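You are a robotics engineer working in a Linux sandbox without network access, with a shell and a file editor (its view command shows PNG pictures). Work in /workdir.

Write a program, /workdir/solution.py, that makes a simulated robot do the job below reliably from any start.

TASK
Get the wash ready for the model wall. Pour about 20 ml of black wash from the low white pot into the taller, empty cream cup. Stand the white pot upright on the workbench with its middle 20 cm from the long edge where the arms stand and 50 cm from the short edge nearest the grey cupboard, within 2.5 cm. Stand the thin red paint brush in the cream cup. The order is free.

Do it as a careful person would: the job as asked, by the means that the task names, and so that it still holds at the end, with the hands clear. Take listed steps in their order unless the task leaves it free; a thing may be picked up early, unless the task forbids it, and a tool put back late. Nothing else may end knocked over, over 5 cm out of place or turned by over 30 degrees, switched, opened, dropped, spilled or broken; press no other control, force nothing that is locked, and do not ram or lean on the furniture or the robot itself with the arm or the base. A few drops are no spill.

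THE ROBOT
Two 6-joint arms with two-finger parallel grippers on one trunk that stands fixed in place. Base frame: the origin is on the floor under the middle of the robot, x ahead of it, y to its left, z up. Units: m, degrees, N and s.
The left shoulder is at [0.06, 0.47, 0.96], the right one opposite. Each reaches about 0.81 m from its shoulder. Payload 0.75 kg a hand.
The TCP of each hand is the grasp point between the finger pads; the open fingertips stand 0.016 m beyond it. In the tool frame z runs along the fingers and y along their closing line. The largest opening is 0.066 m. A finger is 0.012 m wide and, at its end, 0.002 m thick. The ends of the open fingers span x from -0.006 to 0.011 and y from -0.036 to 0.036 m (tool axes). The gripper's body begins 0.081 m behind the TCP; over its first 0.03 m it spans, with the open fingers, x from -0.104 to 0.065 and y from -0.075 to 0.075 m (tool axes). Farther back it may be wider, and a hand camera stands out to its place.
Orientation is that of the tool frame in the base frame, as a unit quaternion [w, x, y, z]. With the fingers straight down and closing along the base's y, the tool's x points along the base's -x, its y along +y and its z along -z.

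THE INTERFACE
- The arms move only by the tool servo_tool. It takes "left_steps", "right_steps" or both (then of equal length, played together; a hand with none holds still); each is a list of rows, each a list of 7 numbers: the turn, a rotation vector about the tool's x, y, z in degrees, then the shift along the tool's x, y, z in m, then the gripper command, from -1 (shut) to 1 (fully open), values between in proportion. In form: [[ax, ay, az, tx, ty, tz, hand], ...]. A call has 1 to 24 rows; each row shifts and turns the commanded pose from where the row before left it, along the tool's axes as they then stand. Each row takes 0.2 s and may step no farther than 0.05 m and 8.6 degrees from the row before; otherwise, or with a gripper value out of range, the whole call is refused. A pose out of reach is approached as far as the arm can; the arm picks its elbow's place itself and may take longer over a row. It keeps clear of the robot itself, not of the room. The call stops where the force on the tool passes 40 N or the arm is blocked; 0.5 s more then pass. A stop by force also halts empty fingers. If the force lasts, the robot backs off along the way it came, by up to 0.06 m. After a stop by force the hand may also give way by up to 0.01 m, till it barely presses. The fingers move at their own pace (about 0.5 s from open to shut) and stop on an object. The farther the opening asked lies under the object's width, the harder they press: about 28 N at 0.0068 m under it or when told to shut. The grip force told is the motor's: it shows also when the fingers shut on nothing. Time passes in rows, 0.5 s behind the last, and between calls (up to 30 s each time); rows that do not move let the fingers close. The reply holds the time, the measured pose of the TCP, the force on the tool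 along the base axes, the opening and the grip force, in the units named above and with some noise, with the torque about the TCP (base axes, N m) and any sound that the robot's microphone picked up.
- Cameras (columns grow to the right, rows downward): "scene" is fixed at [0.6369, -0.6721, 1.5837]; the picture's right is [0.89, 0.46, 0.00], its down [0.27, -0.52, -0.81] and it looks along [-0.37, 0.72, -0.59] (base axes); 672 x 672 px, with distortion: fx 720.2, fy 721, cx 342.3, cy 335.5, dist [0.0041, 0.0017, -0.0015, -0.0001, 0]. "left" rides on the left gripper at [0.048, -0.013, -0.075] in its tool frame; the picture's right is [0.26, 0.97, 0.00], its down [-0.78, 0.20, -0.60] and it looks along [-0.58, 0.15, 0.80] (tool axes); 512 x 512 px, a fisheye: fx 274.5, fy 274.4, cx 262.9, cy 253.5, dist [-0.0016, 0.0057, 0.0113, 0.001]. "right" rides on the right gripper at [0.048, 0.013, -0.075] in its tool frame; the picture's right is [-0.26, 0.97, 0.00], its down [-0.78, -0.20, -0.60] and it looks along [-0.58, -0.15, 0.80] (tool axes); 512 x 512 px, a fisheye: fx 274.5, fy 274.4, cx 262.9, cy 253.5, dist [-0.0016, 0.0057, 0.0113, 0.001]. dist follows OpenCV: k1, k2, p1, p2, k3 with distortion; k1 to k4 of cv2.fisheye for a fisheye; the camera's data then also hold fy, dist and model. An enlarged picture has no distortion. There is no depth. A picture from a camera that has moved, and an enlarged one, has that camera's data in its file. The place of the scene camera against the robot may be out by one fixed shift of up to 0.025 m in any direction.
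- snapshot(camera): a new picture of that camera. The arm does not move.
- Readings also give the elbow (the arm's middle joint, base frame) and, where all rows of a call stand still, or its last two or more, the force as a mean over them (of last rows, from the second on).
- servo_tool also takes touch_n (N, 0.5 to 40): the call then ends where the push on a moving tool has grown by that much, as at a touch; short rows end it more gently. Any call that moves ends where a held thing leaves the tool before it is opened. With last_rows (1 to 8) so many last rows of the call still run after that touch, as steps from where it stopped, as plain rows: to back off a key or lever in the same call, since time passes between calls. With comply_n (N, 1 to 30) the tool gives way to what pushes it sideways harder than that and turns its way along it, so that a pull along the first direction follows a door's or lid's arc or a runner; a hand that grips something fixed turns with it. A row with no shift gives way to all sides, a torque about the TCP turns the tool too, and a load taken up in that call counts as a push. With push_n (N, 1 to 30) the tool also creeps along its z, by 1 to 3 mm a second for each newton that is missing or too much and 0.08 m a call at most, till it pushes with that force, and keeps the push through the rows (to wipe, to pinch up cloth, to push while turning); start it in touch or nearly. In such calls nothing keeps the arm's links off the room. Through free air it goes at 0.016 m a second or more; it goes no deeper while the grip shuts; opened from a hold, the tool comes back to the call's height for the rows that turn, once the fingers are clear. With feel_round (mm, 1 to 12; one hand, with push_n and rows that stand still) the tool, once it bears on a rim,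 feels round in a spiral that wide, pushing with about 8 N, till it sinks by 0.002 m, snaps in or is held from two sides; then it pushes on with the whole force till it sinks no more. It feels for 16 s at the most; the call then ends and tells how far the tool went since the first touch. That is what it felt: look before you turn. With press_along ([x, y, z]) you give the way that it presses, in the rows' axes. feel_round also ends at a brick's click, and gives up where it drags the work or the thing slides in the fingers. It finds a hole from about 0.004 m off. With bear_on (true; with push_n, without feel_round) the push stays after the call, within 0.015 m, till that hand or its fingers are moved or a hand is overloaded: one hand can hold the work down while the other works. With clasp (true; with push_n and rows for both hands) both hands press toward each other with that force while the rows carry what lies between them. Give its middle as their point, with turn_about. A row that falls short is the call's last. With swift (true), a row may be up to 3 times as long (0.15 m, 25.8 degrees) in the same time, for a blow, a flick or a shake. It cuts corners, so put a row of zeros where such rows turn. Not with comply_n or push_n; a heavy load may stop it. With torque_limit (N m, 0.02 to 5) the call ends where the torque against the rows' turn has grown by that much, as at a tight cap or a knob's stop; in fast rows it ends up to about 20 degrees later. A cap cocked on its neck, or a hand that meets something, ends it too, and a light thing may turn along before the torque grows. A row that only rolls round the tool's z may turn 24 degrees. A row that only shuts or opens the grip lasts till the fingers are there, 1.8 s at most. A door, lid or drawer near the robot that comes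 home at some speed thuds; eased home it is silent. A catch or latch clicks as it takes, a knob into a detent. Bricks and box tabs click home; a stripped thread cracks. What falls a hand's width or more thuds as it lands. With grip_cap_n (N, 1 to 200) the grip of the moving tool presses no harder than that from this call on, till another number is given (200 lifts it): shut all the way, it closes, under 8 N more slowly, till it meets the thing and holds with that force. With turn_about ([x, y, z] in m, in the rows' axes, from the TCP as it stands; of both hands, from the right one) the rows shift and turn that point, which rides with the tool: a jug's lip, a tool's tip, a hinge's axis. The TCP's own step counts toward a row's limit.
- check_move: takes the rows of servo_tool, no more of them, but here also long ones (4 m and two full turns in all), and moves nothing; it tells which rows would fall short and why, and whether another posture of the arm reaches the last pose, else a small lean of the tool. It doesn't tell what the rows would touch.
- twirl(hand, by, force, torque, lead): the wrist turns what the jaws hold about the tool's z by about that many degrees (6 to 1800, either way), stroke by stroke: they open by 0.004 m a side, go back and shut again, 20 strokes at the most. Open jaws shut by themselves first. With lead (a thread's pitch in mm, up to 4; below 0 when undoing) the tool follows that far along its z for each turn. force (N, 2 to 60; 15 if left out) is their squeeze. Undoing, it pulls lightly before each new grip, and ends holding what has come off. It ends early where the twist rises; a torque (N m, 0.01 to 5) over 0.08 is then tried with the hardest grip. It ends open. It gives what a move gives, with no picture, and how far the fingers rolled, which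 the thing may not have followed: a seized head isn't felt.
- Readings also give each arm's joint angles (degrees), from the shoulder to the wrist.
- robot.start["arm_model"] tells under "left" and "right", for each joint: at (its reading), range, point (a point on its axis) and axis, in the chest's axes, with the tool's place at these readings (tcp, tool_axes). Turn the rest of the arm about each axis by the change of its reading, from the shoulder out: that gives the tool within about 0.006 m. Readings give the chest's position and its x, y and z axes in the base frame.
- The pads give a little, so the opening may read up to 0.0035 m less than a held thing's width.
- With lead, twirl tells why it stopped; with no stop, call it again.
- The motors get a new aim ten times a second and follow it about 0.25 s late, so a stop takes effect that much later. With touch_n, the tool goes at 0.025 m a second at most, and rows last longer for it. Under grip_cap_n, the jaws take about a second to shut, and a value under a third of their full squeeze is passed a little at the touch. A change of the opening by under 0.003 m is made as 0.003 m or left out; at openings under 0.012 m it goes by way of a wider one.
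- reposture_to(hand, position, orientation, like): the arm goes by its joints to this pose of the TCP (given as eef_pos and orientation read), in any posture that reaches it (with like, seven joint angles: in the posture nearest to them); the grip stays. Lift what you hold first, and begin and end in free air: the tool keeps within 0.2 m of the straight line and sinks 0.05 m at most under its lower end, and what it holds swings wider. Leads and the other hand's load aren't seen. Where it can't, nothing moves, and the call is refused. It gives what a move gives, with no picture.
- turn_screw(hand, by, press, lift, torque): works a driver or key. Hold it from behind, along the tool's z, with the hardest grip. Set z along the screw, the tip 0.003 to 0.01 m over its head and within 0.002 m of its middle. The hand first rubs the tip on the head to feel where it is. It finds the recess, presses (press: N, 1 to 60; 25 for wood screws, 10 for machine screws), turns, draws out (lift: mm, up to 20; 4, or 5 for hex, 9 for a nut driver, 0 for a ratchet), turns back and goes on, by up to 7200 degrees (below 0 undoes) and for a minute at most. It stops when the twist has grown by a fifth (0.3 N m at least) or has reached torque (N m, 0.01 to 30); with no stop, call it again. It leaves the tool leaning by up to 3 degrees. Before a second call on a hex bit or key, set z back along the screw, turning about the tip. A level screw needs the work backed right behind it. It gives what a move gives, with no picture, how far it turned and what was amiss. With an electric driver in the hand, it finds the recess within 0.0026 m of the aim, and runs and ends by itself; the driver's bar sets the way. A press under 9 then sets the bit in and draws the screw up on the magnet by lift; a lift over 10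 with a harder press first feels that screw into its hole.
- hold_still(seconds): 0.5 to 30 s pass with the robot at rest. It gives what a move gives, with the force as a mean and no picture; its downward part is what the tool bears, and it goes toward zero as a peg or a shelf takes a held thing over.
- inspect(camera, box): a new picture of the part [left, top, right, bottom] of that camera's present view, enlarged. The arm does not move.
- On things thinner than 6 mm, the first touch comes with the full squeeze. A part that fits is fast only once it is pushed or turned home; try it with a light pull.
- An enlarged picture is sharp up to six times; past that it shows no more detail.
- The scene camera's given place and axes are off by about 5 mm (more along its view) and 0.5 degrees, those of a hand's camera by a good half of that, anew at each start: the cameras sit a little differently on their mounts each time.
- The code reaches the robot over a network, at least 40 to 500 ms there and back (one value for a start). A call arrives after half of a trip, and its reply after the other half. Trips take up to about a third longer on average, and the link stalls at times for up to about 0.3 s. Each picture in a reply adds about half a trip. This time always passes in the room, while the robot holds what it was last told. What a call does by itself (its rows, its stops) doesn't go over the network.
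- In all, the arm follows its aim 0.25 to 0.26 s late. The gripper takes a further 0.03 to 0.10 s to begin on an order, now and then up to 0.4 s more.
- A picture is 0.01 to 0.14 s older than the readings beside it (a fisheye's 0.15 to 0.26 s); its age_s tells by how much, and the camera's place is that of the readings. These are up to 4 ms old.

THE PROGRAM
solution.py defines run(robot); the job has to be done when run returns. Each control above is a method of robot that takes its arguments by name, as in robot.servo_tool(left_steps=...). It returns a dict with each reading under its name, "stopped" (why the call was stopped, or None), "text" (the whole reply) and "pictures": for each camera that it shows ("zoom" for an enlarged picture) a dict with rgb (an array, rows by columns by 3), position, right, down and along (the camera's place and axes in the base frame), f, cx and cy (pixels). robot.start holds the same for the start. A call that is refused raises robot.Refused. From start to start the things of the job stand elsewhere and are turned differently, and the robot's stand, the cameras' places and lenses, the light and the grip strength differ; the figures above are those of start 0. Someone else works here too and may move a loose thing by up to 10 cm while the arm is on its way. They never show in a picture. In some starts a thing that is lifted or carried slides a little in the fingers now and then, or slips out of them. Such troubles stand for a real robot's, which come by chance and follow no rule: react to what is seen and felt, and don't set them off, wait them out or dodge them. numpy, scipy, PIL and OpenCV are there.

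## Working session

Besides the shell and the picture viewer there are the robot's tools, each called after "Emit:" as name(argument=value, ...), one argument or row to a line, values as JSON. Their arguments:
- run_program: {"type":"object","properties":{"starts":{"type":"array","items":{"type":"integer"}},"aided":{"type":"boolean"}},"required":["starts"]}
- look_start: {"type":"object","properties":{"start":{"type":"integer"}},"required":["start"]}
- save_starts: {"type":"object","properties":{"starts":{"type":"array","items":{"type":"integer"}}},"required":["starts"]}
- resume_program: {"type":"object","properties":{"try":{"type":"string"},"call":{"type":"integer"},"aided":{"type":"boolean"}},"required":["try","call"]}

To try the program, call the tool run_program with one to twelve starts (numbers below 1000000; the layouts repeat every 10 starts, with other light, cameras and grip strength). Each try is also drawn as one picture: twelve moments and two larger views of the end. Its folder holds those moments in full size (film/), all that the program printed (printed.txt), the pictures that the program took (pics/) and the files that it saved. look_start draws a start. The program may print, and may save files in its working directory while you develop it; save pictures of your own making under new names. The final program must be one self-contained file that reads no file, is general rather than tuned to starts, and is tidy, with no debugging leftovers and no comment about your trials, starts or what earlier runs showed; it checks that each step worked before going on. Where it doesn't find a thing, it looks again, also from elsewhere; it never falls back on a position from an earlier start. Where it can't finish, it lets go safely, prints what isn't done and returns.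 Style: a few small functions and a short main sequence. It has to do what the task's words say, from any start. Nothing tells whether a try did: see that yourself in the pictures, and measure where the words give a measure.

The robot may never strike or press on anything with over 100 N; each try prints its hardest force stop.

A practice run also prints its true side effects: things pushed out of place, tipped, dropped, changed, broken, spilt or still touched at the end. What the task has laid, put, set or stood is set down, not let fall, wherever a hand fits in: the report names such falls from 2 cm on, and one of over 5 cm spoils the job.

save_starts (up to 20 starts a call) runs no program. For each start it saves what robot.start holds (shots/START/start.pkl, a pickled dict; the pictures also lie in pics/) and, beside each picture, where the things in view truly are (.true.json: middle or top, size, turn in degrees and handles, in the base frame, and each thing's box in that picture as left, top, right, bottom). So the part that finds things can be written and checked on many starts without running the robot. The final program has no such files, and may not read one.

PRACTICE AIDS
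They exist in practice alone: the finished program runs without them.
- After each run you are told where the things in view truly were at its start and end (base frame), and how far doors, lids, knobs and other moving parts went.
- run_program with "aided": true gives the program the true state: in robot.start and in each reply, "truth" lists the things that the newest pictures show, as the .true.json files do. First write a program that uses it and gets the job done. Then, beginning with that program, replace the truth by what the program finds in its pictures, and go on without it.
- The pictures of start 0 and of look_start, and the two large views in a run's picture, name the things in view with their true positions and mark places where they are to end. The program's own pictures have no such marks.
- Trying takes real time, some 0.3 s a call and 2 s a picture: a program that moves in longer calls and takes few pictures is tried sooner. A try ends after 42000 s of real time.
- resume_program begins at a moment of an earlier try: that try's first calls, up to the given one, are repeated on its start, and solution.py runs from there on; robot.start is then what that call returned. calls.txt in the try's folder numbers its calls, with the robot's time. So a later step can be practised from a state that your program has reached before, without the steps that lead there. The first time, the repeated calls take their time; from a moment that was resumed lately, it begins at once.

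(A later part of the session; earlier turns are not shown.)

```bash
cd /workdir && cat src/c_job.py
```

```text
# ---------------------------------------------------------------- looking and planning

WANTED_ML, OPEN = 20.0, 0.066
SEEN, SEEN_HELD = 0.7, 0.78  # shares of a vessel's outline that have to fit, standing and in the fingers
# Where the hands look over the bench from: x, y, z, heading and pitch.
SURVEY = {"right": [(0.42, -0.22, 1.08, 0, 0), (0.42, -0.22, 1.06, 90, 0), (0.52, -0.14, 1.06, 20, 30),
                    (0.44, -0.08, 1.08, 45, 20), (0.36, -0.16, 1.07, -90, 0)],
          "left": [(0.38, 0.79, 1.14, 25, 15), (0.40, 0.70, 1.15, 0, 0), (0.40, 0.60, 1.15, 0, 0),
                   (0.42, 0.48, 1.14, 0, 0), (0.42, 0.35, 1.12, 0, 0), (0.42, 0.22, 1.10, 0, 0),
                   (0.42, 0.08, 1.08, -30, 15), (0.56, 0.10, 1.06, -35, 35), (0.57, 0.26, 1.08, -10, 25),
                   (0.56, 0.38, 1.11, 0, 20), (0.50, 0.30, 1.08, -90, 0), (0.45, 0.19, 1.06, -110, 0),
                   (0.46, 0.20, 1.06, 90, 0), (0.50, 0.34, 1.10, 90, 0)]}


def hand_shape():
    """Points that fill the open fingers, the gripper's body and the wrist, in tool axes."""
    points = np.mgrid[-0.104:0.07:0.012, -0.072:0.08:0.012, -0.225:0.02:0.012].reshape(3, -1).T
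    x, y, depth = np.abs(points - [0.002, 0.0, 0.016]).T
    fingers = (x < 0.011 + 0.25 * depth) & (y < 0.04 + 0.4 * depth)
    return points[np.select([depth < 0.09, depth < 0.13], [fingers, depth > 0], np.hypot(x, y) < 0.05)]


HAND = hand_shape()


class Job:
    """The robot and what it knows about the bench."""

    def __init__(self, robot):
        self.robot, self.left, self.right = robot, Arm(robot, "left"), Arm(robot, "right")
        self.eyes = Eyes(robot, self.left, self.right)
        self.places, self.spot, self.clutter = {}, None, None
        self.filled = None  # millilitres in the pot when it was first tipped
        self.pot_plan = None
        self.pot_hold = None  # the tool's pose in the pot's frame, while the pot is held
        self.brush_pick = None  # the tool's pose when it picked the brush up


def park(arm):
    arm.rise(1.02)
    arm.swing(pose([0.28, 0.85 * arm.shoulder[1], 1.14], pointing(-65 * np.sign(arm.shoulder[1]), 50)))


def tour(job, arm):
    """Views of the bench from all of an arm's survey places."""
    for *place, heading, pitch in SURVEY[arm.side]:
        arm.swing(pose(place, pointing(heading, pitch)))
        yield job.eyes.look(arm.side)
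    park(arm)


def survey(job):
    """Learn the reading errors, and find the pot, the cup, the pot's spot and what else stands about."""
    views = [job.eyes.learn(job.eyes.look("scene"))]
    views += [job.eyes.learn(view) for arm in (job.right, job.left) for view in tour(job, arm)]
    job.spot, job.clutter = find_spot(views), find_clutter(views)
    for vessel in (POT, CUP):
        job.places[vessel] = vessel.find(views, (0.55, 0.12), 0.32)[0][:3, 3]
        job.clutter = job.clutter[np.linalg.norm((job.clutter - job.places[vessel])[:, :2], axis=1) > vessel.rim + 0.014]


def look_at(job, arm, point, distance, swerve=0.0):
    """A view of a point from obliquely above, past the fingertips."""
    heading = heading_of(point - arm.shoulder) + swerve
    goals = [pose(point, pointing(heading, pitch)) @ pose([-0.035, 0, 0.075 - distance]) for pitch in (33, 45, 60)]
    arm.swing(min(goals, key=lambda goal: arm.strain([goal])))
    return job.eyes.look(arm.side)


def inspect(job, vessel, arm):
    """Find a vessel afresh from close above, and tell the millilitres in it."""
    for distance, swerve in ((0.18, 0), (0.26, 0), (0.18, 0), (0.3, -40), (0.18, -25), (0.3, 40), (0.18, 25)):
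        expected = job.places[vessel]
        view = look_at(job, arm, expected + vessel.height * UP, distance, swerve)
        frame, share = vessel.find([view], expected, distance - 0.08)
        if share > SEEN:
            job.places[vessel] = frame[:3, 3]
            if np.linalg.norm(frame[:3, 3] - expected) < 0.02:
                close = job.eyes.zoom(view, placed(frame, vessel.shape))
                return vessel.content(close, vessel.fit([close], frame, (0.005, 0.005, 0.005, 0, 0, 0))[0])
    raise Trouble(f"the {vessel.name} is not seen standing upright")


def choose(arm, options, obstacles, shape=HAND):
    """Merit and key of the option (key, cost, poses) that is in easy reach and keeps clearest of the obstacles."""
    tree = cKDTree(obstacles)

    def merit(cost, goals):
        room = tree.query(np.vstack([placed(goal, shape) for goal in goals]), distance_upper_bound=0.03)[0]
        return min(room.min(), 0.03) - 0.002 * np.sqrt(np.sum(room < 0.006)) - cost

    best = -np.inf, None
    for value, key, goals in sorted(((merit(cost, goals), key, goals) for key, cost, goals in options), reverse=True):
        if value > best[0]:
            best = max(best, (value - 0.001 * arm.strain(goals), key), key=lambda option: option[0])
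    return best


# ---------------------------------------------------------------- handling the pot

PotPlan = namedtuple("PotPlan", "pitch take set_down pour")  # the grip's pitch, and the hand's three headings
CARRY = 0.115 * UP
OVERTILT = 4.4  # degrees; the wash has to stand over the lip before it runs


def pot_grip(pitch):
    """The tool's pose in the pot's frame, across the pot just under its rim."""
    return pose([0.002, 0.0, POT.height - 0.010], pointing(0, pitch))


def standing(place, heading, back=0.0, up=0.0):
    return pose(place - back * toward(heading) + up * UP, leaning(heading, 0))


def pouring(cup, heading, tilt):
    """The tilted pot's frame with its lip over the cup's middle and its foot just above the cup's rim."""
    axes = leaning(heading, tilt)
    foot, lip = axes @ [POT.foot, 0, 0], axes @ [POT.rim, 0, POT.height]
    return pose(cup + 0.002 * toward(heading) - lip * [1, 1, 0] + (CUP.height + 0.006 - foot[2]) * UP, axes)


def plan_pot(job, tilts):
    """One grip, and headings for it, that keep the hand clear of the clutter all the way."""
    arm, pot, cup = job.left, job.places[POT], job.places[CUP]

    def best(pitch, place, swerves, frames, obstacles, load):
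        middle = heading_of(place - arm.shoulder) + np.mean(swerves)
        headings = middle - np.mean(swerves) + np.arange(swerves[0], swerves[1] + 1, 10)
        options = [(heading, 1.5e-4 * abs(heading - middle), [frame @ pot_grip(pitch) for frame in frames(heading)])
                   for heading in headings]
        return choose(arm, options, obstacles, np.vstack([HAND, placed(np.linalg.inv(pot_grip(pitch)), load)]))

    def visit(pitch, place):
        def frames(heading):
            return [standing(place, heading, *offset) for offset in ((0.04, 0.115), (0.033, 0.04), (0.033, 0), (-0.005, 0))]
        return best(pitch, place, (-80, 80), frames, np.vstack([job.clutter, cup + CUP.shape]), POT.shape[:0])

    def tip(pitch):
        def frames(heading):
            return [standing(cup + CARRY, heading, 0.04)] + [pouring(cup, heading, tilt) for tilt in tilts]
        return best(pitch, cup, (-120, -20), frames, job.clutter, POT.shape)

    plans = {pitch: np.array([visit(pitch, pot), visit(pitch, job.spot), tip(pitch)], float) for pitch in range(10, 60, 10)}
    pitch = max(plans, key=lambda pitch: plans[pitch][:, 0].min() + plans[pitch][:, 0].mean() - 3e-4 * abs(pitch - 30))
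    if not np.isfinite(plans[pitch]).all():
        raise Trouble("the pot, its spot or the cup is out of reach")
    return PotPlan(pitch, *plans[pitch][:, 1])


def track_pot(job):
    """See how the pot now sits in the fingers; False if that is unclear or it has slid to the fingertips."""
    arm = job.left
    if not 0.05 < arm.width < 0.064:
        job.places[POT], job.pot_hold = np.r_[arm.tool[:2, 3], BENCH_Z], None
        raise Trouble("the pot is not in the fingers")
    frame, share = POT.find_held(job.eyes.look(arm.side), arm.tool @ np.linalg.inv(job.pot_hold))
    if share < SEEN_HELD:
        return False
    axes = Rotation.align_vectors([frame[:3, 2], arm.tool[:3, 1]], [UP, [0, 1, 0]], [1e4, 1])[0].as_matrix()
    job.pot_hold = np.linalg.inv(pose(frame[:3, 3], axes)) @ arm.tool
    return job.pot_hold[2, 3] < POT.height + 0.002


def check_pot_held(job):
    if not (track_pot(job) or track_pot(job)):
        raise Trouble("the pot is not seen sitting well in the fingers")


def take_pot(job):
    """Come down beside the pot, slide the open fingers round it, and lift it."""
    arm, grip, heading = job.left, pot_grip(job.pot_plan.pitch), job.pot_plan.take
    arm.swing(standing(job.places[POT] + CARRY, heading, 0.045) @ grip)
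    for back, up in ((0.033, 0.07), (0.033, 0.035), (0.033, 0.0), (0.02, 0.0)):
        arm.move(standing(job.places[POT], heading, back, up) @ grip, speed=0.3, exact=True)
        frame, share = POT.find([job.eyes.look(arm.side)], job.places[POT], 0.0)
        if share < SEEN or np.linalg.norm(frame[:3, 3] - job.places[POT]) > 0.012:
            raise Trouble("the pot is not where it was")
        job.places[POT] = frame[:3, 3]
    arm.move(standing(job.places[POT], heading) @ grip, speed=0.1)
    arm.set_jaws(0.0)
    job.pot_hold = np.linalg.inv(standing(job.places[POT], heading)) @ arm.tool
    for lift, back in ((0.02 * UP, 0.0), (CARRY, 0.045)):
        track_pot(job)
        arm.move(standing(job.places[POT] + lift, heading, back) @ job.pot_hold, speed=0.3)


def cup_stays(job):
    """Whether the scene camera or the free hand still sees the cup at its place."""
    for camera in ("scene", "right"):
        view, frame = job.eyes.look(camera), pose(job.places[CUP])
        if view.sees(job.places[CUP]):
            close = job.eyes.zoom(view, placed(frame, CUP.shape))
            if CUP.fit([close], frame, (0.005, 0.005, 0.005, 0, 0, 0), (0.01, 0.005, 0.003, 0.003))[1] > 0.6:
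                return True
    return False


def pour(job, first, last):
    """Line the pot up just short of the tilt at which it starts to pour, then tip it and back in one go."""
    arm, cup, heading, ready = job.left, job.places[CUP], job.pot_plan.pour, first - 5
    check_pot_held(job)
    arm.move(standing(cup + CARRY, heading, 0.04) @ job.pot_hold, speed=0.4)
    check_pot_held(job)
    arm.move(*(pouring(cup + 0.006 * UP, heading, tilt) @ job.pot_hold for tilt in np.linspace(10, ready - 3, 3)),
             speed=0.3, exact=True)
    if not cup_stays(job):
        raise Trouble("the cup is not where it was")
    check_pot_held(job)
    arm.move(pouring(cup, heading, ready) @ job.pot_hold, speed=0.3, exact=True)
    tilts = np.r_[np.linspace(ready, last, 11)[1:], [last] * 7, np.linspace(last, ready, 4)[1:]]
    arm.move(*(pouring(cup, heading, tilt) @ job.pot_hold for tilt in tilts), speed=3.0)
    job.robot.hold_still(seconds=2.0)


def set_pot_down(job):
    arm, heading = job.left, job.pot_plan.set_down
    now = arm.tool @ np.linalg.inv(job.pot_hold)
    arm.move(standing(np.r_[now[:2, 3], BENCH_Z] + CARRY, heading_of(now[:3, 0])) @ job.pot_hold, speed=0.4)
    for lift, speed in ((CARRY, 0.4), (0.045 * UP, 0.3), (0.016 * UP, 0.2)):
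        track_pot(job)
        arm.move(standing(job.spot + lift, heading) @ job.pot_hold, speed=speed, exact=True)
    if not arm.touch_down(0.016):
        raise Trouble("the pot did not meet the bench")
    arm.set_jaws(OPEN)
    job.places[POT], job.pot_hold = job.spot, None
    arm.move(shifted(arm.tool, 0.012 * UP - 0.02 * toward(heading)), speed=0.15)
    arm.rise(1.0)


def pour_wash(job):
    """Pour, with the pot ending on its spot, and measure both vessels; top the cup up if it is clearly short."""
    for pours_left in (2, 1, 0):
        in_cup, in_pot = inspect(job, CUP, job.left), inspect(job, POT, job.left)
        filled = job.filled or in_pot
        kept = filled - WANTED_ML
        if kept < 0 or in_pot < kept + 3.0 or not pours_left:
            break
        first, last = POT.tilt_for(in_pot), POT.tilt_for(kept) + OVERTILT
        job.pot_plan = plan_pot(job, (10, first, last + 4))
        take_pot(job)
        job.filled = filled
        pour(job, first, last)
        set_pot_down(job)
    if abs(in_pot - kept) > 4.0 or abs(in_cup - WANTED_ML) > 6.0:
        raise Trouble(f"the pot has lost {filled - in_pot:.0f} ml and the cup holds {in_cup:.0f} ml")


def stand_pot(job):
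    for _ in range(3):
        inspect(job, POT, job.left)
        if np.linalg.norm(job.places[POT] - job.spot) < 0.012:
            return
        job.pot_plan = plan_pot(job, ())
        take_pot(job)
        set_pot_down(job)
    raise Trouble("the pot is off its spot")


# ---------------------------------------------------------------- handling the brush

BRUSH_GRIP = pose([-0.011, 0.0, 0.112], leaning(0, 90))  # the tool's pose in the brush's frame: tip, and z to the handle


def seek_brush(job):
    grid = plane_grid((0.6, 0.0), 0.5, 0.001, BRUSH_Z)
    views = chain([job.eyes.look("scene")], tour(job, job.right), tour(job, job.left))
    brush = next(filter(None, (find_brush(view, grid) for view in views)), None)
    if brush is None:
        raise Trouble("the red brush is not seen")
    return brush


def over_brush(brush, up, twist):
    """The tool's pose above the lying brush, turned by `twist` from a plumb grip square to the handle."""
    axes = turn(twist) @ pointing(heading_of(brush.along))
    return pose(brush.tip + BRUSH_GRIP[2, 3] * brush.along + BRUSH_GRIP[0, 3] * axes[:, 2] + up * UP, axes)


def plan_pick(job, brush):
    """The arm for the brush, and the least twist that brings it within easy reach."""
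    def cost(arm, twist):
        goals = [over_brush(brush, 0.14, twist - 0.07 * UP), over_brush(brush, -0.01, twist + 0.07 * UP)]
        return arm.strain(goals) + np.degrees(np.linalg.norm(twist))

    options = [(arm, np.radians(lean * toward(heading_of(brush.tip - arm.shoulder) - 90) + skew * UP))
               for arm, lean, skew in product((job.right, job.left), (0, 12, 24), (0, -13, 13))]
    return min(options, key=lambda option: cost(*option))


def take_brush(job, arm, brush, twist):
    """Pinch the handle from above, with the fingertips on the bench, and lift it."""
    arm.swing(over_brush(brush, 0.14, twist))
    arm.set_jaws(0.044)
    for up in (0.08, 0.04, 0.02):
        arm.move(over_brush(brush, up, twist), speed=0.4, exact=True)
        seen = find_brush(job.eyes.look(arm.side), plane_grid(arm.tool[:2, 3], 0.13, 0.001, BRUSH_Z))
        if seen is None or np.linalg.norm(seen.tip - brush.tip) > 0.01 + up / 4:
            raise Trouble("the brush is not where it was")
        brush = seen
    arm.set_jaws(0.024)
    arm.move(over_brush(brush, 0.015, twist), speed=0.2, exact=True)
    if not arm.touch_down(0.017):
        raise Trouble("the fingers did not meet the bench")
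    job.brush_pick = arm.tool
    arm.set_jaws(0.0)
    arm.move(over_brush(brush, 0.02, twist), speed=0.2)
    check_brush_held(arm)
    arm.rise(1.08)
    check_brush_held(arm)


def holds_brush(arm):
    return 0.002 < arm.width < 0.012


def check_brush_held(arm):
    if not holds_brush(arm):
        raise Trouble("the brush is not in the fingers")


def track_brush(job, arm, watcher):
    """The cup's place as the holding arm reckons it, and the tool's pose in the brush's frame, seen from the side."""
    check_brush_held(arm)
    tool, across = arm.tool, arm.tool[:3, 1]
    between_fingers = placed(tool, plane_grid((0, 0), 0.13, 0.001, 0.0)[..., [0, 2, 1]])
    for distance, swerve in ((0.27, 0), (0.33, 0), (0.33, 20), (0.33, -20)):
        view = look_at(job, watcher, job.places[CUP] + 0.08 * UP, distance, swerve)
        brush, (cup, share) = find_brush(view, between_fingers, -tool[:3, 0]), CUP.find([view], job.places[CUP], 0.11)
        if brush is not None and share > SEEN:
            job.places[CUP] = cup[:3, 3]
            farther = BRUSH_HANDLE / brush.handle - 1  # the handle's known length tells its distance
            offset = farther * across * (across @ (brush.tip - view.position))
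            tip = brush.tip + farther * (brush.tip + BRUSH_HEAD * brush.along - view.position)
            frame = pose(tip - offset, np.c_[np.cross(across, brush.along), across, brush.along])
            return job.places[CUP] - offset, np.linalg.inv(frame) @ tool
    raise Trouble("the held brush and the cup are not seen together")


def dipping(cup, hold, heading, forward, side):
    """Tool poses that bring the bristles over the cup, dip them, lean the brush toward the rim, and draw back."""
    upright, leant = (Rotation.from_euler("ZYX", [heading, forward, lean], degrees=True).as_matrix() for lean in (0, side))
    frames = [pose(cup + up * UP - 0.03 * upright[:, 2] * [1, 1, 0], upright) for up in (0.125, 0.08, 0.03)]
    release = pose(cup + 0.008 * UP - 0.03 * leant[:, 2] * [1, 1, 0], leant) @ hold
    clear = release @ pose([0, 0, -0.055])
    return [frame @ hold for frame in frames] + [release, clear, shifted(clear, 0.1 * UP)]


def plan_dip(job, arm, cup, hold, *start):
    """Heading and leans with which the brush can be dipped into the cup, from the pose `start` if one is given."""
    reach = heading_of(cup - arm.shoulder)
    options = [(way, 2e-4 * abs(way[0] - reach) + 5e-4 * abs(way[1] - 6), [*start, *dipping(cup, hold, *way)])
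               for way in product(reach + np.arange(-40, 41, 5), range(-20, 25, 4), (-30, 30))]
    bench = plane_grid(cup, 0.3, 0.008, BENCH_Z).reshape(-1, 3)
    way = choose(arm, options, np.vstack([bench, job.clutter, cup + CUP.shape, job.places[POT] + POT.shape]))[1]
    if way is None:
        raise Trouble(f"the {arm.side} arm can't bring the brush to the cup")
    return way


def dip_brush(job):
    """One hand stands the brush in the cup, bristles down, while the other watches."""
    brush = seek_brush(job)
    arm, twist = plan_pick(job, brush)
    watcher = job.left if arm is job.right else job.right
    take_brush(job, arm, brush, twist)
    inspect(job, CUP, watcher)
    cup, hold = job.places[CUP], BRUSH_GRIP
    look_at(job, watcher, cup + 0.08 * UP, 0.27)
    arm.swing(dipping(cup, hold, *plan_dip(job, arm, cup, hold))[0])
    cup, hold = track_brush(job, arm, watcher)
    way = plan_dip(job, arm, cup, hold, arm.tool)
    arm.move(*dipping(cup, hold, *way)[:2], speed=0.3, exact=True)
    dipped, release, clear, above = dipping(*track_brush(job, arm, watcher), *way)[2:]
    arm.move(dipped, speed=0.3, exact=True)
    arm.move(release, speed=0.25)
    arm.set_jaws(0.014)
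    arm.set_jaws(0.05)
    arm.move(clear, above, speed=0.3)
    park(arm)


def brush_in_cup(job):
    views = [look_at(job, job.left, job.places[CUP] + 0.08 * UP, 0.27, swerve) for swerve in (-25, 25)]
    park(job.left)
    return brush_stands(views, CUP.find(views, job.places[CUP], 0.11)[0][:3, 3])


def stand_brush(job):
    if not brush_in_cup(job):
        dip_brush(job)
        if not brush_in_cup(job):
            raise Trouble("the brush is not seen standing in the cup")


# ---------------------------------------------------------------- main sequence

def let_go(job):
    """Put down whatever is held and bring both hands clear."""
    if job.pot_hold is not None:
        set_pot_down(job)
    for arm in (job.left, job.right):
        if holds_brush(arm):
            arm.rise(1.1)
            arm.swing(shifted(job.brush_pick, 0.16 * UP))
            arm.move(shifted(job.brush_pick, 0.016 * UP), speed=0.4, exact=True)
            arm.touch_down(0.016)
            arm.set_jaws(0.024)
        park(arm)
        arm.set_jaws(OPEN)


def attempt(job, step, tries=4):
    """Run a step until it has worked; False if it never did."""
    for again in range(tries):
        try:
            if again:
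                let_go(job)
            step(job)
            return True
        except (Trouble, job.robot.Refused) as trouble:
            print(f"{step.__name__}: {trouble}")
    return False


def run(robot):
    job = Job(robot)
    steps = {"pouring 20 ml of wash into the cup": pour_wash, "standing the pot on its spot": stand_pot,
             "standing the brush in the cup": stand_brush}
    surveyed = attempt(job, survey, 2)
    for words, step in steps.items():
        if not (surveyed and attempt(job, step)):
            print(f"Not done: {words}.")
        attempt(job, let_go)
```

```bash
cd /workdir && cat dev/trace.py && cat dev/build.sh && cat dev/faults.py && ls runs | tail -30
```

```text
# ---- development harness (not part of the solution)
import pickle, time as _time, traceback
_OUT = open("notes.txt", "w")
def note(*a):
    with np.printoptions(suppress=True, precision=4, linewidth=200):
        print(*a, file=_OUT, flush=True)
class _Rec:
    def __init__(s, robot):
        s.r, s.start, s.Refused, s.log, s.clock = robot, robot.start, robot.Refused, [("start", {}, robot.start)], 0
    def __getattr__(s, name):
        def call(**kw):
            r = getattr(s.r, name)(**kw); s.log.append((name, kw, r))
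            s.clock = r.get("clock", s.clock)
            if r.get("stopped"): note("STOP", len(s.log) - 1, r["stopped"])
            extra = [k for k in r if k not in s.start and "allow a turn" not in k and "mean force" not in k and "stopped in" not in k and name == "servo_tool"]
            if extra: note("EXTRA", len(s.log) - 1, {k: r[k] for k in extra})
            return r
        return call
_follow = Arm.follow
def _f(self, path, **o):
    ok = _follow(self, path, **o)
    m = gap(self.true_chain(path[-1])[0], self.tool)
    note(" mv", len(self.robot.log) - 1, self.side, self.robot.clock, self.tool[:3, 3].round(3), "err", (m[:3] * 1000).round(1), np.degrees(m[3:]).round(1), "q", self.joints.round(0), "dq", (self.joints - path[-1]).round(1), "w", self.width)
    return ok
Arm.follow = _f
_VIEWS = []
_view = Eyes.view
def _v(self, data, camera):
    v = _view(self, data, camera); v.index = len(self.robot.log) - 1
    v.tool = self.arms[camera].tool if camera in self.arms else None
    _VIEWS.append(v)
    return v
Eyes.view = _v
_run = run
def run(robot):
    rec = _Rec(robot)
    try:
        _run(rec)
    except Exception:
        note(traceback.format_exc()); raise
    finally:
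        [pickle.dump(rec.log[i:i + 50], open("log%02d.pkl" % (i // 50), "wb")) for i in range(0, len(rec.log), 50)]
        pickle.dump([{k: x for k, x in v.__dict__.items() if k not in ("rgb", "rates")} for v in _VIEWS], open("views.pkl", "wb"))
def _wrap(name, show):
    f = globals()[name]
    def g(*a, **k):
        t = _time.process_time(); note(">", name)
        try: r = f(*a, **k)
        except Trouble as e: note("TROUBLE", name, e); raise
        note("<", name, "%.1fs" % (_time.process_time() - t), show(r, *a)); return r
    g.__name__ = name; globals()[name] = g
def _pot(job):
    f = job.left.tool @ np.linalg.inv(job.pot_hold)
    return job.pot_hold[:3, 3] * 1000, Rotation.from_matrix(job.pot_hold[:3, :3] @ pointing(0).T).as_rotvec(degrees=True).round(1), "tilt", round(np.degrees(np.arccos(f[2, 2])), 1)
_SUM = []
_wrap("find_spot", lambda r, *a: r); _wrap("find_clutter", lambda r, *a: (np.save("clutter.npy", r), len(r)))
_wrap("survey", lambda r, job: (list(job.places.values()), job.eyes.errors))
_wrap("inspect", lambda r, job, v, a: (v.name, r, job.places[v], print(v.name[-3:], round(r, 1), end="; ")))
_wrap("plan_pot", lambda r, job, t: (np.array(r), np.array(t))); _wrap("choose", lambda r, *a: r)
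_wrap("track_pot", lambda r, job: (*_pot(job), r)); _wrap("cup_stays", lambda r, *a: r)
_wrap("find_brush", lambda r, *a: r); _wrap("track_brush", lambda r, *a: (r[0], gap(BRUSH_GRIP, r[1]))); _wrap("brush_stands", lambda r, *a: r)
_fit = Vessel.fit
def _ft(self, views, *a, **k):
    r = _fit(self, views, *a, **k)
    if r[1] > .6: note("   fit", self.name, views[0].index, r[0][:3, 3], round(r[1], 2))
    return r
Vessel.fit = _ft

_JOB = []
_ji = Job.__init__
Job.__init__ = lambda s, r: (_ji(s, r), _JOB.append(s))[0]
_mv = Arm.move
def _m(self, *g, **k):
    if k.get("speed") == 3.0 and _JOB:
        job = _JOB[0]; f = self.tool @ np.linalg.inv(job.pot_hold)
        z = job.eyes.zoom(job.eyes.look("left"), placed(f, POT.shape)); z.pot = f
        note("READY", z.index, _pot(job))
    return _mv(self, *g, **k)
Arm.move = _m
#!/bin/sh
cd /workdir; if [ "$1" = final ]; then cat src/*.py > solution.py; else cat src/*.py $1 dev/trace.py > solution.py; fi; python3 -m pyflakes solution.py 2>/dev/null; wc -l solution.py


# ---- fault injection for testing the recovery paths (development only)
def _mode(robot):
    T = robot.start["truth"]; T = T if isinstance(T, list) else T["things"]
    c = next(t["centre"] for t in T if t["name"] == "mixing cup")
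    C = np.array([[.386,.222],[.411,.202],[.448,.172],[.342,.175],[.391,.174],[.352,.097],[.411,.177],[.384,.125],[.412,.217],[.399,.13]])
    return int(np.linalg.norm(C - c[:2], axis=1).argmin())
FAULTS = {0: "none", 1: "potslide", 2: "none", 3: "potdrop", 4: "potswing", 5: "none", 6: "none", 7: "potslide", 8: "none", 9: "potlost"}
_F = {"done": False}
def _slip(arm, w):
    _F["done"] = True; note("FAULT", _F["mode"], arm.tool[:3, 3]); print("FAULT", _F["mode"], end="; ")
    arm.set_jaws(w)
    if _F["mode"] == "potlost": arm.move(shifted(arm.tool, .03 * UP), speed=.2)
    arm.set_jaws(0.0)
_follow0 = Arm.follow
def _follow1(self, path, **o):
    m = _F["mode"]
    if not _F["done"] and self.jaws < -0.99:
        P = np.array([self.true_chain(q)[0][:3, 3] for q in path]); cup = _JOB[0].places[CUP]; d = np.linalg.norm((P - cup)[:, :2], axis=1)
        hit = None
        if m in ("potdrop", "potslide", "potlost") and self.width > .05: hit = P[:, 2] > (.901 if m == "potslide" else .912)
        if holds_brush(self):
            hit = {"drop4": P[:, 2] > .925, "droptop": P[:, 2] > 1.0, "dropmid": d < .25, "dropmid2": d < .15, "dropcup": (d < .03) & (P[:, 2] < 1.06), "dropin": (d < .03) & (P[:, 2] < 1.02)}.get(m)
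        if hit is not None and hit.any():
            _follow0(self, path[:hit.argmax() + 1], **o); _slip(self, .066 if m.startswith("pot") else .02)
            return False
    return _follow0(self, path, **o)
Arm.follow = _follow1
_plan_pot0 = plan_pot
def plan_pot(job, tilts):
    m = _F["mode"]
    if not _F["done"] and m in ("potmove", "cupmove"):
        _F["done"] = True; print("FAULT", m, end="; ")
        v = POT if m == "potmove" else CUP
        job.places[v] = job.places[v] + ([0.05, -0.02, 0] if m == "potmove" else [0.02, -0.05, 0])
    return _plan_pot0(job, tilts)
_pp0 = plan_pick
def plan_pick(job, brush):
    r = _pp0(job, brush)
    if _F["mode"] == "twist": r = job.right, np.radians(24 * toward(heading_of(brush.tip - job.right.shoulder) - 90) + 13 * UP)
    note("PICK", r[0].side, np.degrees(r[1])); return r
_cs0 = cup_stays
def cup_stays(job):
    if _F["mode"] == "potswing" and not _F["done"]:
        _F["done"] = True; print("FAULT potswing", end="; ")
        job.pot_hold = pose([0.004, 0, .04], leaning(0, 17)) @ pose(-.035 * UP) @ job.pot_hold
    return _cs0(job)
_run0 = run
def run(robot):
    _F["mode"] = FAULTS[_mode(robot)]
    if _F["mode"].startswith("drop") or _F["mode"] == "twist":
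        globals()["pour_wash"] = globals()["stand_pot"] = lambda job: None
    _run0(robot)
023_start50
023_start51
023_start52
023_start53
023_start54
023_start55
023_start56
023_start57
023_start58
023_start59
024_start60
024_start61
024_start62
024_start63
024_start64
024_start65
024_start66
024_start67
024_start68
024_start69
025_start70
025_start71
025_start72
025_start73
025_start74
025_start75
025_start76
025_start77
025_start78
025_start79
```

```bash
cd /workdir && head -c 9000 runs/025_start77/notes.txt
```

```text
> survey
 mv 2 right 4.4 [ 0.42  -0.222  1.082] err [ 0.  -1.7  1.8] [ 0.7  0.2 -0.1] q [34. 16. 64.  1. 99. 34.] dq [-0.5 -0.3  0.2  0.7 -0.1 -0.2] w 0.0659
 mv 4 right 9.4 [ 0.419 -0.221  1.061] err [-0.5 -0.9  0.8] [ 0.4 -0.1 -0.1] q [ 36.  16.  69.  -2.  96. -59.] dq [-0.2 -0.5  0.5  0.3 -0.4 -0.1] w 0.0659
 mv 6 right 14.3 [ 0.519 -0.141  1.07 ] err [-0.9 -0.5 10.2] [ 0.6 -0.5  0.1] q [ 40.  23.  62. -13.  67.  17.] dq [-0.  -0.7 -0.7  0.2  0.5 -0.2] w 0.0659
 mv 8 right 18.3 [ 0.437 -0.079  1.086] err [-3.   0.6  5.9] [ 0.6 -0.1  0.3] q [47. 26. 51. -3. 84. -3.] dq [ 0.1 -0.6 -0.2  0.4  0.3 -0. ] w 0.0659
 mv 10 right 24.7 [ 0.358 -0.161  1.073] err [-1.5 -0.8  3. ] [ 0.7 -0.   0.2] q [ 47.  14.  68.  -2.  97. 132.] dq [-0.2 -0.7  0.4  0.5 -0.3 -0.3] w 0.0659
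 mv 13 right 34.6 [ 0.277 -0.404  1.143] err [-3.  -4.5  3.4] [ 0.4 -1.1 -0.7] q [-24. -36. 119.  48.  94. -89.] dq [-2.4 -0.9  0.3  0.9  1.  -1.2] w 0.0659
 mv 15 left 41.4 [0.379 0.792 1.14 ] err [-0.7  2.3 -0. ] [-0.9 -0.9  0. ] q [-48.  12.  60.   7.  94. -22.] dq [-0.9  0.3 -0.3  1.4  0.1 -0.4] w 0.0659
 mv 17 left 44.4 [0.399 0.701 1.15 ] err [-1.1  0.8  0.1] [-0.6 -0.7  0.3] q [-35.  14.  53.   1. 112. -34.] dq [-0.6 -0.3  0.5  0.9 -0.4  0.1] w 0.0659
 mv 19 left 47.2 [0.4   0.601 1.148] err [-0.3  1.4 -2. ] [-0.5 -0.3  0.1] q [-22.   4.  68.   1. 108. -21.] dq [-0.5 -0.1  0.6  0.6 -0.5 -0.3] w 0.0659
 mv 21 left 50.6 [0.418 0.481 1.14 ] err [-2.   0.6  0.5] [-0.   0.2 -0.2] q [ -2.   3.  70.   0. 108.   1.] dq [-0.1 -0.3  0.3 -0.   0.2 -0.3] w 0.0659
 mv 23 left 54.0 [0.418 0.349 1.123] err [-2.  -0.8  3.5] [-0.6 -0.6 -0.1] q [ 18.   6.  70.   1. 105.  22.] dq [ 0.  -0.7  0.2  0.4 -0.3 -0. ] w 0.0659
 mv 25 left 57.3 [0.418 0.219 1.105] err [-2.1 -1.2  4.7] [-0.1 -0.7  0. ] q [ 35.  18.  57.   0. 107.  39.] dq [ 0.4 -0.5 -0.1 -0.3 -0.   0.4] w 0.0659
 mv 27 left 60.8 [0.419 0.078 1.083] err [-1.1 -2.5  2.9] [ 0.1 -0.6 -0.2] q [50. 28. 45. -5. 94. 22.] dq [ 0.5  0.3 -1.  -0.6  0.4  0.1] w 0.0659
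 mv 29 left 64.7 [0.559 0.1   1.062] err [-0.9 -0.2  1.7] [ 0.2 -0.   0.1] q [37. 32. 48. -1. 66.  6.] dq [ 0.2  0.  -0.4 -0.3  0.5  0.2] w 0.0659
 mv 31 left 68.0 [0.571 0.26  1.076] err [ 0.9 -0.3 -4.5] [-0.   0.5  0.3] q [24. 24. 56. -6. 78. 19.] dq [-0.   0.5  0.   0.1 -0.   0.3] w 0.0659
 mv 33 left 71.1 [0.561 0.38  1.107] err [ 0.6  0.5 -2.8] [-0.3  0.3 -0.1] q [11. 18. 58. -3. 86. 15.] dq [-0.2  0.2  0.2  0.5 -0.1 -0.2] w 0.0659
 mv 35 left 76.2 [0.499 0.299 1.081] err [-1.  -1.4  1.5] [-0.   0.2  0.1] q [ 21.  26.  49.   1. 107. -65.] dq [ 0.2  0.2 -0.5  0.1  0.5  0.3] w 0.0659
 mv 37 left 79.7 [0.45  0.188 1.063] err [ 0.  -2.5  3.1] [-0.3 -0.6 -0.1] q [ 35.  26.  51.   1. 103. -71.] dq [ 0.3 -0.1 -0.4 -0.1 -0.2  0.1] w 0.0659
 mv 40 left 89.4 [0.46  0.2   1.062] err [ 0.3 -0.3  2.4] [ 0.1  0.  -0.1] q [ 34.  28.  50.   1. 104. 127.] dq [ 0.1  0.4 -1.1 -0.1  0.8 -0. ] w 0.0659
 mv 42 left 93.7 [0.5   0.339 1.099] err [-0.1 -1.3 -1.3] [-0.1  0.5 -0.1] q [ 16.  24.  48.   1. 110. 110.] dq [ 0.1  0.5 -0.5  0.2  0.5 -0. ] w 0.0659
 mv 45 left 103.6 [0.276 0.4   1.143] err [-4.5  0.3  3.2] [ 0.4 -1.2  0.2] q [-25. -37. 120.  51.  95. -82.] dq [-0.9 -1.4  0.2  0.2  0.4 -0.6] w 0.0659
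> find_spot
< find_spot 3.2s [0.5059 0.1993 0.86  ]
> find_clutter
< find_clutter 9.4s (None, 23743)
< survey 34.2s ([array([0.668 , 0.198 , 0.8591]), array([0.3884, 0.1262, 0.8593])], array([ 0.0792, -0.1426, -0.1426, -0.9784, -1.1058, -3.7475,  0.1122,  0.3471,  0.0104, -0.2926, -1.3347,  0.    , -0.0015, -0.0008, -0.0014, -0.006 ,  0.0025,  0.0014,  0.0012, -0.0026,  0.0006,
       -0.5501,  0.0015,  0.0015,  2.525 , -0.7819,  4.1776, -0.224 ,  0.1352, -0.0306,  0.6772, -0.5525, -0.    ,  0.0013,  0.0008, -0.0007,  0.0056,  0.0029, -0.0042, -0.0019,  0.0033,  0.0005,
        0.0049,  0.0011,  0.0033,  0.0028,  0.006 , -0.0017]))
> inspect
 mv 46 left 127.4 [0.367 0.146 1.026] err [-1.8  0.2 -0.3] [-0.1 -0.1 -0.1] q [ 46.  -3. 105.   1.  46.   3.] dq [ 0.2 -0.3  0.5 -0.1 -0.3  0.1] w 0.0659
   fit cream cup 47 [0.3869 0.1277 0.8592] 1.0
   fit cream cup 47 [0.3869 0.1277 0.8591] 1.0
   fit cream cup 48 [0.3875 0.1276 0.8585] 1.0
< inspect 0.3s ('cream cup', 0.0, array([0.3869, 0.1277, 0.8592]), None)
> inspect
 mv 49 left 131.7 [0.62  0.216 1.002] err [-3.1 -2.7 -1.5] [ 0.1  0.2 -0.3] q [24. 25. 76.  1. 36.  3.] dq [ 0.4 -0.2  0.5 -0.  -0.   0. ] w 0.0659
   fit white pot 50 [0.6648 0.1995 0.8591] 1.0
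   fit white pot 50 [0.6648 0.1995 0.8591] 1.0
   fit white pot 51 [0.6656 0.1996 0.8586] 1.0
< inspect 0.2s ('white pot', np.float64(35.769787665694665), array([0.6648, 0.1995, 0.8591]), None)
> plan_pot
> choose
< choose 0.4s (-inf, None)
> choose
< choose 0.0s (np.float64(0.024), np.float64(8.757568601707181))
> choose
< choose 0.0s (np.float64(0.03), np.float64(-116.28643032683782))
> choose
< choose 0.3s (-inf, None)
> choose
< choose 0.0s (np.float64(0.0225), np.float64(18.75756860170718))
> choose
< choose 0.0s (np.float64(0.03), np.float64(-116.28643032683782))
> choose
< choose 0.1s (np.float64(0.008740315595177104), np.float64(-14.072288361439352))
> choose
< choose 0.0s (np.float64(0.011631374064923225), np.float64(-21.24243139829282))
> choose
< choose 0.0s (np.float64(0.03), np.float64(-116.28643032683782))
> choose
< choose 0.1s (np.float64(0.01587357674434043), np.float64(-4.072288361439352))
> choose
< choose 0.0s (np.float64(0.002368228514496565), np.float64(-21.24243139829282))
> choose
< choose 0.0s (np.float64(0.03), np.float64(-116.28643032683782))
> choose
< choose 0.1s (np.float64(0.012153874824171863), np.float64(-4.072288361439352))
> choose
< choose 0.1s (np.float64(-0.007365580367147332), np.float64(-11.242431398292819))
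> choose
< choose 0.0s (np.float64(0.03), np.float64(-116.28643032683782))
< plan_pot 1.3s (array([  30.    ,  -14.0723,  -21.2424, -116.2864]), array([10.    , 43.7852, 67.2892]))
 mv 52 left 137.0 [0.623 0.209 1.007] err [ 0.1 -1.1 -2.3] [ 0.  -0.  -0.1] q [26. 36. 51. -6. 66. 17.] dq [ 0.1  0.1  0.2 -0.1 -0.3  0.1] w 0.0659
 mv 53 left 138.9 [0.635 0.205 0.964] err [-0.2 -2.2  0.2] [-0.3 -0.1  0. ] q [26. 39. 53. -6. 60. 18.] dq [ 0.2  0.  -0.1  0.1 -0.2  0.3] w 0.0659
 mv 54 left 140.0 [0.634 0.206 0.963] err [-0.3 -1.6 -0.9] [-0.1 -0.1  0. ] q [26. 39. 53. -6. 60. 18.] dq [ 0.2  0.   0.1 -0.1 -0.3  0.3] w 0.0659
   fit white pot 55 [0.666  0.1985 0.8592] 1.0
   fit white pot 55 [0.666  0.1985 0.8592] 1.0
 mv 56 left 142.8 [0.637 0.204 0.93 ] err [ 0.9 -1.7  0.6] [-0.1 -0.   0.1] q [26. 41. 57. -7. 55. 19.] dq [ 0.1  0.3 -0.7 -0.   0.3  0.2] w 0.0659
 mv 57 left 144.0 [0.637 0.204 0.929] err [ 0.7 -1.7 -0.4] [ 0.1 -0.1 -0.3] q [26. 41. 57. -7. 54. 18.] dq [ 0.1  0.3 -0.5 -0.   0.1 -0.3] w 0.0659
   fit white pot 58 [0.6657 0.1984 0.8586] 1.0
   fit white pot 58 [0.6657 0.1984 0.8587] 1.0
 mv 59 left 146.8 [0.635 0.206 0.893] err [-0.3  0.  -0.9] [ 0.   0.1 -0.1] q [26. 42. 61. -7. 49. 20.] dq [-0.   0.1  0.   0.1  0.  -0.2] w 0.0659
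   fit white pot 60 [0.6653 0.1984 0.8587] 0.96
   fit white pot 60 [0.6653 0.1984 0.8587] 0.96
 mv 61 left 149.2 [0.648 0.202 0.893] err [ 0.4 -0.5 -0.3] [-0.1  0.2 -0.1] q [26. 46. 55. -6. 52. 19.] dq [-0.1  0.3 -0.6  0.4  0.4 -0.4] w 0.0659
   fit white pot 62 [0.6658 0.1982 0.8587] 0.85
   fit white pot 62 [0.6658 0.1982 0.8586] 0.85
 mv 63 left 152.6 [0.668 0.198 0.894] err [-0.  -0.2  0.5] [-0.   0.2 -0.1] q [25. 51. 44. -6. 57. 17.] dq [-0.   0.1 -0.4  0.2  0.4 -0.2] w 0.0659
> track_pot
   fit white pot 65 [0.6683 0.1987 0.8586] 0.94
< track_pot 0.1s (array([ 0.5434, -0.2264, 36.3529]), array([ -0.5, -29.9,   0.1]), 'tilt', np.float64(0.4), np.True_)
FAULT potslide [0.6681 0.1995 0.8957]
 mv 68 left 160.5 [0.668 0.199 0.896] err [  1.7   1.4 -18.8] [ 0.5  0.3 -0.1] q [25. 51. 43. -6. 58. 17.] dq [-0.1  1.3  0.9 -0.3 -1.8 -0. ] w 0.0582
 mv 69 left 162.2 [0.666 0.198 0.903] err [ -0.5   0.2 -11.9] [ 0.7  0.7 -0.1] q [25. 51. 42. -6. 60. 17.] dq [ 0.1  1.1 -0.2 -0.3  0.  -0. ] w 0.0582
> track_pot
   fit white pot 70 [0.6651 0.199  0.8658] 0.93
< track_pot 0.0s (array([ 0.5937, -0.3094, 37.3562]), array([ -0.5, -29.6,   0.1]), 'tilt', np.float64(0.8), np.True_)
 mv 71 left 166.8 [0.623 0.208 1.005] err [ 0.2 -0.4 -6.4] [0.3 0.3 0. ] q [26. 37. 50. -5. 67. 17.] dq [ 0.1  0.4  0.4 -0.1 -0.4  0.1] w 0.0582
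> track_pot
   fit white pot 72 [0.6215 0.2091 0.9661] 0.94
< track_pot 0.1s (array([ 1.2286, -0.352 , 38.5559]), array([ -0.5, -29.7,   0.1]), 'tilt', np.float64(0.5), np.True_)
 mv 74 left 178.7 [0.404 0.164 1.014] err [0.1 1.1 1.6] [ 0.1 -0.3  0.4] q [ 29.  18.  79.  31.  84. -87.] dq [-0.  -0.4  0.3 -0.2 -0.3  0.3] w 0.0578
> track_pot
   fit white pot 75 [0.4038 0.1628 0.9788] 0.84
   fit white pot 75 [0.4037 0.1626 0.9787] 0.84
   fit white pot 75 [0.3976 0.1549 0.975 ] 0.66
   fit white pot 75 [0.4038 0.162  0.9741] 0.66
< track_pot 2.8s (array([-0.0886, -0.1321, 35.6297]), array([ -0.4, -28.1,   0.1]), 'tilt', np.float64(1.4), np.True_)
 mv 76 left 188.1 [0.4   0.153 0.978] err [-0.2 -1.   1.6] [-0.
```

```bash
cd /workdir && awk '/mv 76 /,/> find_brush/' runs/025_start77/notes.txt | grep -v "choose" | cut -c1-200 | head -70
```

```text
 mv 76 left 188.1 [0.4   0.153 0.978] err [-0.2 -1.   1.6] [-0.  -0.1  0.2] q [ 46.  24.  72.  -6.  89. -66.] dq [ 0.1  0.  -0.3 -0.1  0.3  0.3] w 0.0578
> cup_stays
   fit cream cup 78 [0.387  0.1276 0.8564] 0.9
< cup_stays 0.1s True
> track_pot
   fit white pot 79 [0.41   0.1722 0.949 ] 0.96
< track_pot 0.1s (array([ 0.7731, -0.9176, 36.1473]), array([ -0.3, -28.2,   0.1]), 'tilt', np.float64(35.9), np.True_)
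 mv 80 left 192.2 [0.399 0.152 0.972] err [ 0.2 -1.1  2.2] [-0.2 -0.2 -0.2] q [ 47.  25.  72.  -9.  89. -65.] dq [ 0.1 -0.1 -0.3  0.   0.1 -0.1] w 0.0578
 mv 81 left 193.2 [0.399 0.152 0.971] err [ 0.4 -0.9  0.7] [-0.  -0.1 -0.1] q [ 47.  25.  72.  -9.  89. -65.] dq [ 0.1  0.1 -0.3 -0.1  0.1 -0. ] w 0.0578
READY 83 (array([ 0.7731, -0.9176, 36.1473]), array([ -0.3, -28.2,   0.1]), 'tilt', np.float64(38.8))
 mv 84 left 200.1 [0.399 0.153 0.97 ] err [ 0.5  0.3 -0.2] [ 0.3 -0.5  0.3] q [ 47.  25.  72. -10.  88. -64.] dq [ 0.2 -0.   0.1 -0.6 -0.1  0.6] w 0.055
 mv 86 left 207.4 [0.409 0.175 1.011] err [-0.3  1.4 -0.1] [ 0.4 -0.2  0.2] q [ 28.  17.  80.  29.  84. -87.] dq [ 0.  -0.2  0.3 -0.4 -0.1  0.2] w 0.055
> track_pot
< track_pot 2.8s (array([ 0.7731, -0.9176, 36.1473]), array([ -0.3, -28.2,   0.1]), 'tilt', np.float64(0.4), False)
 mv 89 left 221.4 [0.505 0.198 1.012] err [-1.7 -0.2  1.2] [-0.   0.1 -0.2] q [33. 14. 84. -5. 56. 18.] dq [ 0.1 -0.3  0.1  0.1  0.2 -0.2] w 0.055
 mv 90 left 222.5 [0.506 0.197 1.012] err [-0.2 -0.8  1.1] [-0.2 -0.1  0.2] q [33. 15. 84. -5. 56. 18.] dq [ 0.1 -0.1 -0.1  0.  -0.   0.3] w 0.055
> track_pot
   fit white pot 91 [0.4964 0.2026 0.9833] 0.76
< track_pot 2.8s (array([ 0.7731, -0.9176, 36.1473]), array([ -0.3, -28.2,   0.1]), 'tilt', np.float64(0.3), False)
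 mv 92 left 228.8 [0.504 0.199 0.942] err [-1.9  0.7  0.7] [ 0.2  0.2 -0.2] q [33. 18. 92. -7. 44. 20.] dq [ 0.  -0.3  0.2  0.1  0.3 -0.3] w 0.055
 mv 93 left 229.8 [0.505 0.198 0.94 ] err [-1.4  0.3 -0.8] [ 0.1  0.2 -0.1] q [33. 18. 92. -7. 44. 20.] dq [ 0.  -0.1  0.2  0.1  0.1 -0.2] w 0.055
> track_pot
< track_pot 2.7s (array([ 0.7731, -0.9176, 36.1473]), array([ -0.3, -28.2,   0.1]), 'tilt', np.float64(0.3), False)
 mv 95 left 235.4 [0.505 0.199 0.912] err [-0.9  0.5  0.1] [-0.1  0.2 -0. ] q [33. 20. 95. -7. 39. 21.] dq [-0.1 -0.1  0.2  0.4  0.1 -0.3] w 0.055
 mv 96 left 236.9 [0.505 0.199 0.906] err [-0.3  0.3 -0.8] [-0.  -0.   0.1] q [33. 20. 96. -7. 38. 21.] dq [-0.  -0.   0.2 -0.1 -0.2  0.1] w 0.055
 mv 97 left 241.1 [0.506 0.199 0.881] err [0.5 0.1 2.8] [-0.2 -0.3  0.2] q [33. 23. 98. -8. 33. 22.] dq [-0.  -0.3  0.1 -0.1 -0.1  0.2] w 0.055
 mv 98 left 244.3 [0.505 0.198 1.011] err [-0.9 -0.1  0.3] [-0.   0.1  0.2] q [33. 14. 84. -6. 56. 18.] dq [ 0.1 -0.1  0.   0.   0.2  0.2] w 0.055
> track_pot
   fit white pot 99 [0.4953 0.2033 0.9825] 0.65
< track_pot 2.5s (array([ 0.7731, -0.9176, 36.1473]), array([ -0.3, -28.2,   0.1]), 'tilt', np.float64(0.2), False)
 mv 100 left 248.9 [0.506 0.197 1.013] err [-0.1 -0.9  1.5] [-0.4 -0.2 -0.2] q [33. 14. 84. -5. 55. 18.] dq [-0.  -0.2  0.   0.3 -0.2 -0.3] w 0.055
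> track_pot
< track_pot 2.5s (array([ 0.7731, -0.9176, 36.1473]), array([ -0.3, -28.2,   0.1]), 'tilt', np.float64(0.4), False)
 mv 102 left 254.8 [0.507 0.198 0.94 ] err [ 0.5  0.3 -1.3] [ 0.  -0.1 -0.1] q [33. 18. 92. -7. 43. 20.] dq [-0.1  0.1  0.1 -0.  -0.3 -0.2] w 0.055
> track_pot
< track_pot 2.8s (array([ 0.7731, -0.9176, 36.1473]), array([ -0.3, -28.2,   0.1]), 'tilt', np.float64(0.1), False)
 mv 104 left 260.6 [0.505 0.197 0.911] err [-0.8 -0.7 -0.7] [-0.  -0.1 -0.1] q [33. 20. 95. -8. 38. 21.] dq [ 0.1 -0.   0.3 -0.1 -0.3  0.1] w 0.055
 mv 105 left 262.1 [0.505 0.197 0.907] err [-0.4 -0.7  0.1] [-0. -0. -0.] q [33. 21. 96. -8. 38. 21.] dq [ 0.1 -0.  -0.  -0.   0.   0.1] w 0.055
 mv 106 left 266.5 [0.506 0.196 0.881] err [ 0.2 -1.5  3.2] [-0.1 -0.2 -0.3] q [33. 23. 97. -9. 33. 22.] dq [ 0.1 -0.2 -0.2  0.3  0.2 -0.5] w 0.055
 mv 107 left 269.6 [0.507 0.196 1.012] err [ 0.9 -0.1  0.8] [-0.  -0.3  0.3] q [33. 15. 83. -6. 56. 18.] dq [ 0.1 -0.  -0.1 -0.4 -0.2  0.6] w 0.055
> track_pot
   fit white pot 108 [0.4974 0.2012 0.9826] 0.73
< track_pot 2.5s (array([ 0.7731, -0.9176, 36.1473]), array([ -0.3, -28.2,   0.1]), 'tilt', np.float64(0.3), False)
 mv 109 left 274.2 [0.506 0.198 1.012] err [-0.   0.2  0.9] [ 0.1  0.1 -0.1] q [33. 15. 83. -5. 56. 18.] dq [-0.   0.  -0.3  0.   0.4 -0.2] w 0.055
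> track_pot
< track_pot 2.5s (array([ 0.7731, -0.9176, 36.1473]), array([ -0.3, -28.2,   0.1]), 'tilt', np.float64(0.2), False)
 mv 111 left 280.1 [0.506 0.2   0.94 ] err [ 0.2  1.6 -1.4] [0.5 0.3 0.2] q [33. 18. 92. -7. 44. 20.] dq [-0.1  0.2 -0.2 -0.3  0.5  0.2] w 0.055
 mv 112 left 281.2 [0.506 0.199 0.941] err [-0.5  0.6 -0.5] [0.2 0.1 0.1] q [33. 18. 92. -7. 44. 20.] dq [ 0.   0.   0.  -0.2  0.2  0.2] w 0.055
> track_pot
< track_pot 2.6s (array([ 0.7731, -0.9176, 36.1473]), array([ -0.3, -28.2,   0.1]), 'tilt', np.float64(0.2), False)
 mv 114 left 286.8 [0.506 0.197 0.912] err [-0.6 -0.9 -0.4] [-0.   0.1  0. ] q [33. 20. 95. -8. 39. 21.] dq [ 0.1  0.1 -0.   0.   0.1  0.2] w 0.055
 mv 115 left 288.4 [0.506 0.198 0.906] err [-0.   0.3 -0.3] [ 0.  -0.   0.1] q [33. 21. 95. -8. 38. 22.] dq [-0.  -0.   0.1 -0.1 -0.1  0.2] w 0.055
STOP 116 stopped in row 16 (left hand): the force on the tool changed by as much as was asked; the commanded pose now lies on the row's line, as far along as the tool got
 mv 117 left 294.1 [0.506 0.196 0.881] err [ 0.5 -0.9  3.3] [-0.2 -0.4 -0. ] q [33. 23. 97. -9. 33. 23.] dq [ 0.1 -0.3 -0.  -0.2 -0.1  0.2] w 0.055
 mv 119 left 298.1 [0.485 0.205 0.887] err [-2.3  1.1 -4.7] [ 0.6  0.1 -0.5] q [ 34.  19. 102. -10.  33.  24.] dq [ 0.1  0.2  0.6 -0.5 -0.4 -0. ] w 0.0659
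 mv 120 left 300.7 [0.484 0.205 0.996] err [-0.7  0.4 -3.7] [ 0.2 -0.1 -0.1] q [34. 11. 92. -7. 52. 19.] dq [ 0.1  0.   0.7 -0.3 -0.7  0.2] w 0.0659
 mv 121 left 302.0 [0.484 0.204 1.017] err [-0.5 -0.9 -2.5] [-0.1  0.  -0.4] q [34. 10. 88. -6. 55. 18.] dq [ 0.   0.1  0.4  0.3 -0.5 -0.4] w 0.0659
 mv 122 left 306.0 [0.276 0.399 1.139] err [-4.3 -0.1 -0.8] [ 1.1 -0.7  0.4] q [-24. -37. 121.  50.  94. -81.] dq [-0.1 -1.5  0.6 -0.7 -0.4 -0.1] w 0.0659
 mv 124 right 308.9 [ 0.282 -0.406  1.139] err [ 2.1 -6.  -1.4] [ 0.6  0.1 -0.8] q [-24. -35. 119.  48.  94. -89.] dq [-1.9  0.6  0.2  0.6  0.6 -1. ] w 0.0659
> inspect
 mv 126 left 315.1 [0.37  0.149 1.023] err [ 2.1  0.7 -3. ] [ 0.2  0.1 -0.1] q [ 45.  -3. 106.   2.  46.   2.] dq [-0.3  0.4  0.1  0.2 -0.3 -0.5] w 0.0659
   fit cream cup 127 [0.3867 0.1278 0.8593] 0.96
   fit cream cup 127 [0.3867 0.1278 0.8593] 0.96
   fit cream cup 128 [0.3873 0.1277 0.8587] 0.92
< inspect 0.3s ('cream cup', np.float64(20.54852706736359), array([0.3867, 0.1278, 0.8593]), None)
> inspect
 mv 129 left 318.7 [0.484 0.214 1.009] err [ 1.5  0.3 -2.8] [ 0.3 -0.1  0.1] q [31.  7. 96.  1. 45.  3.] dq [ 0.   0.4  0.  -0.5 -0.4  0.3] w 0.0659
   fit white pot 130 [0.5055 0.1967 0.8604] 1.0
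   fit white pot 130 [0.5055 0.1968 0.8604] 1.0
   fit white pot 131 [0.506  0.1969 0.86  ] 1.0
```

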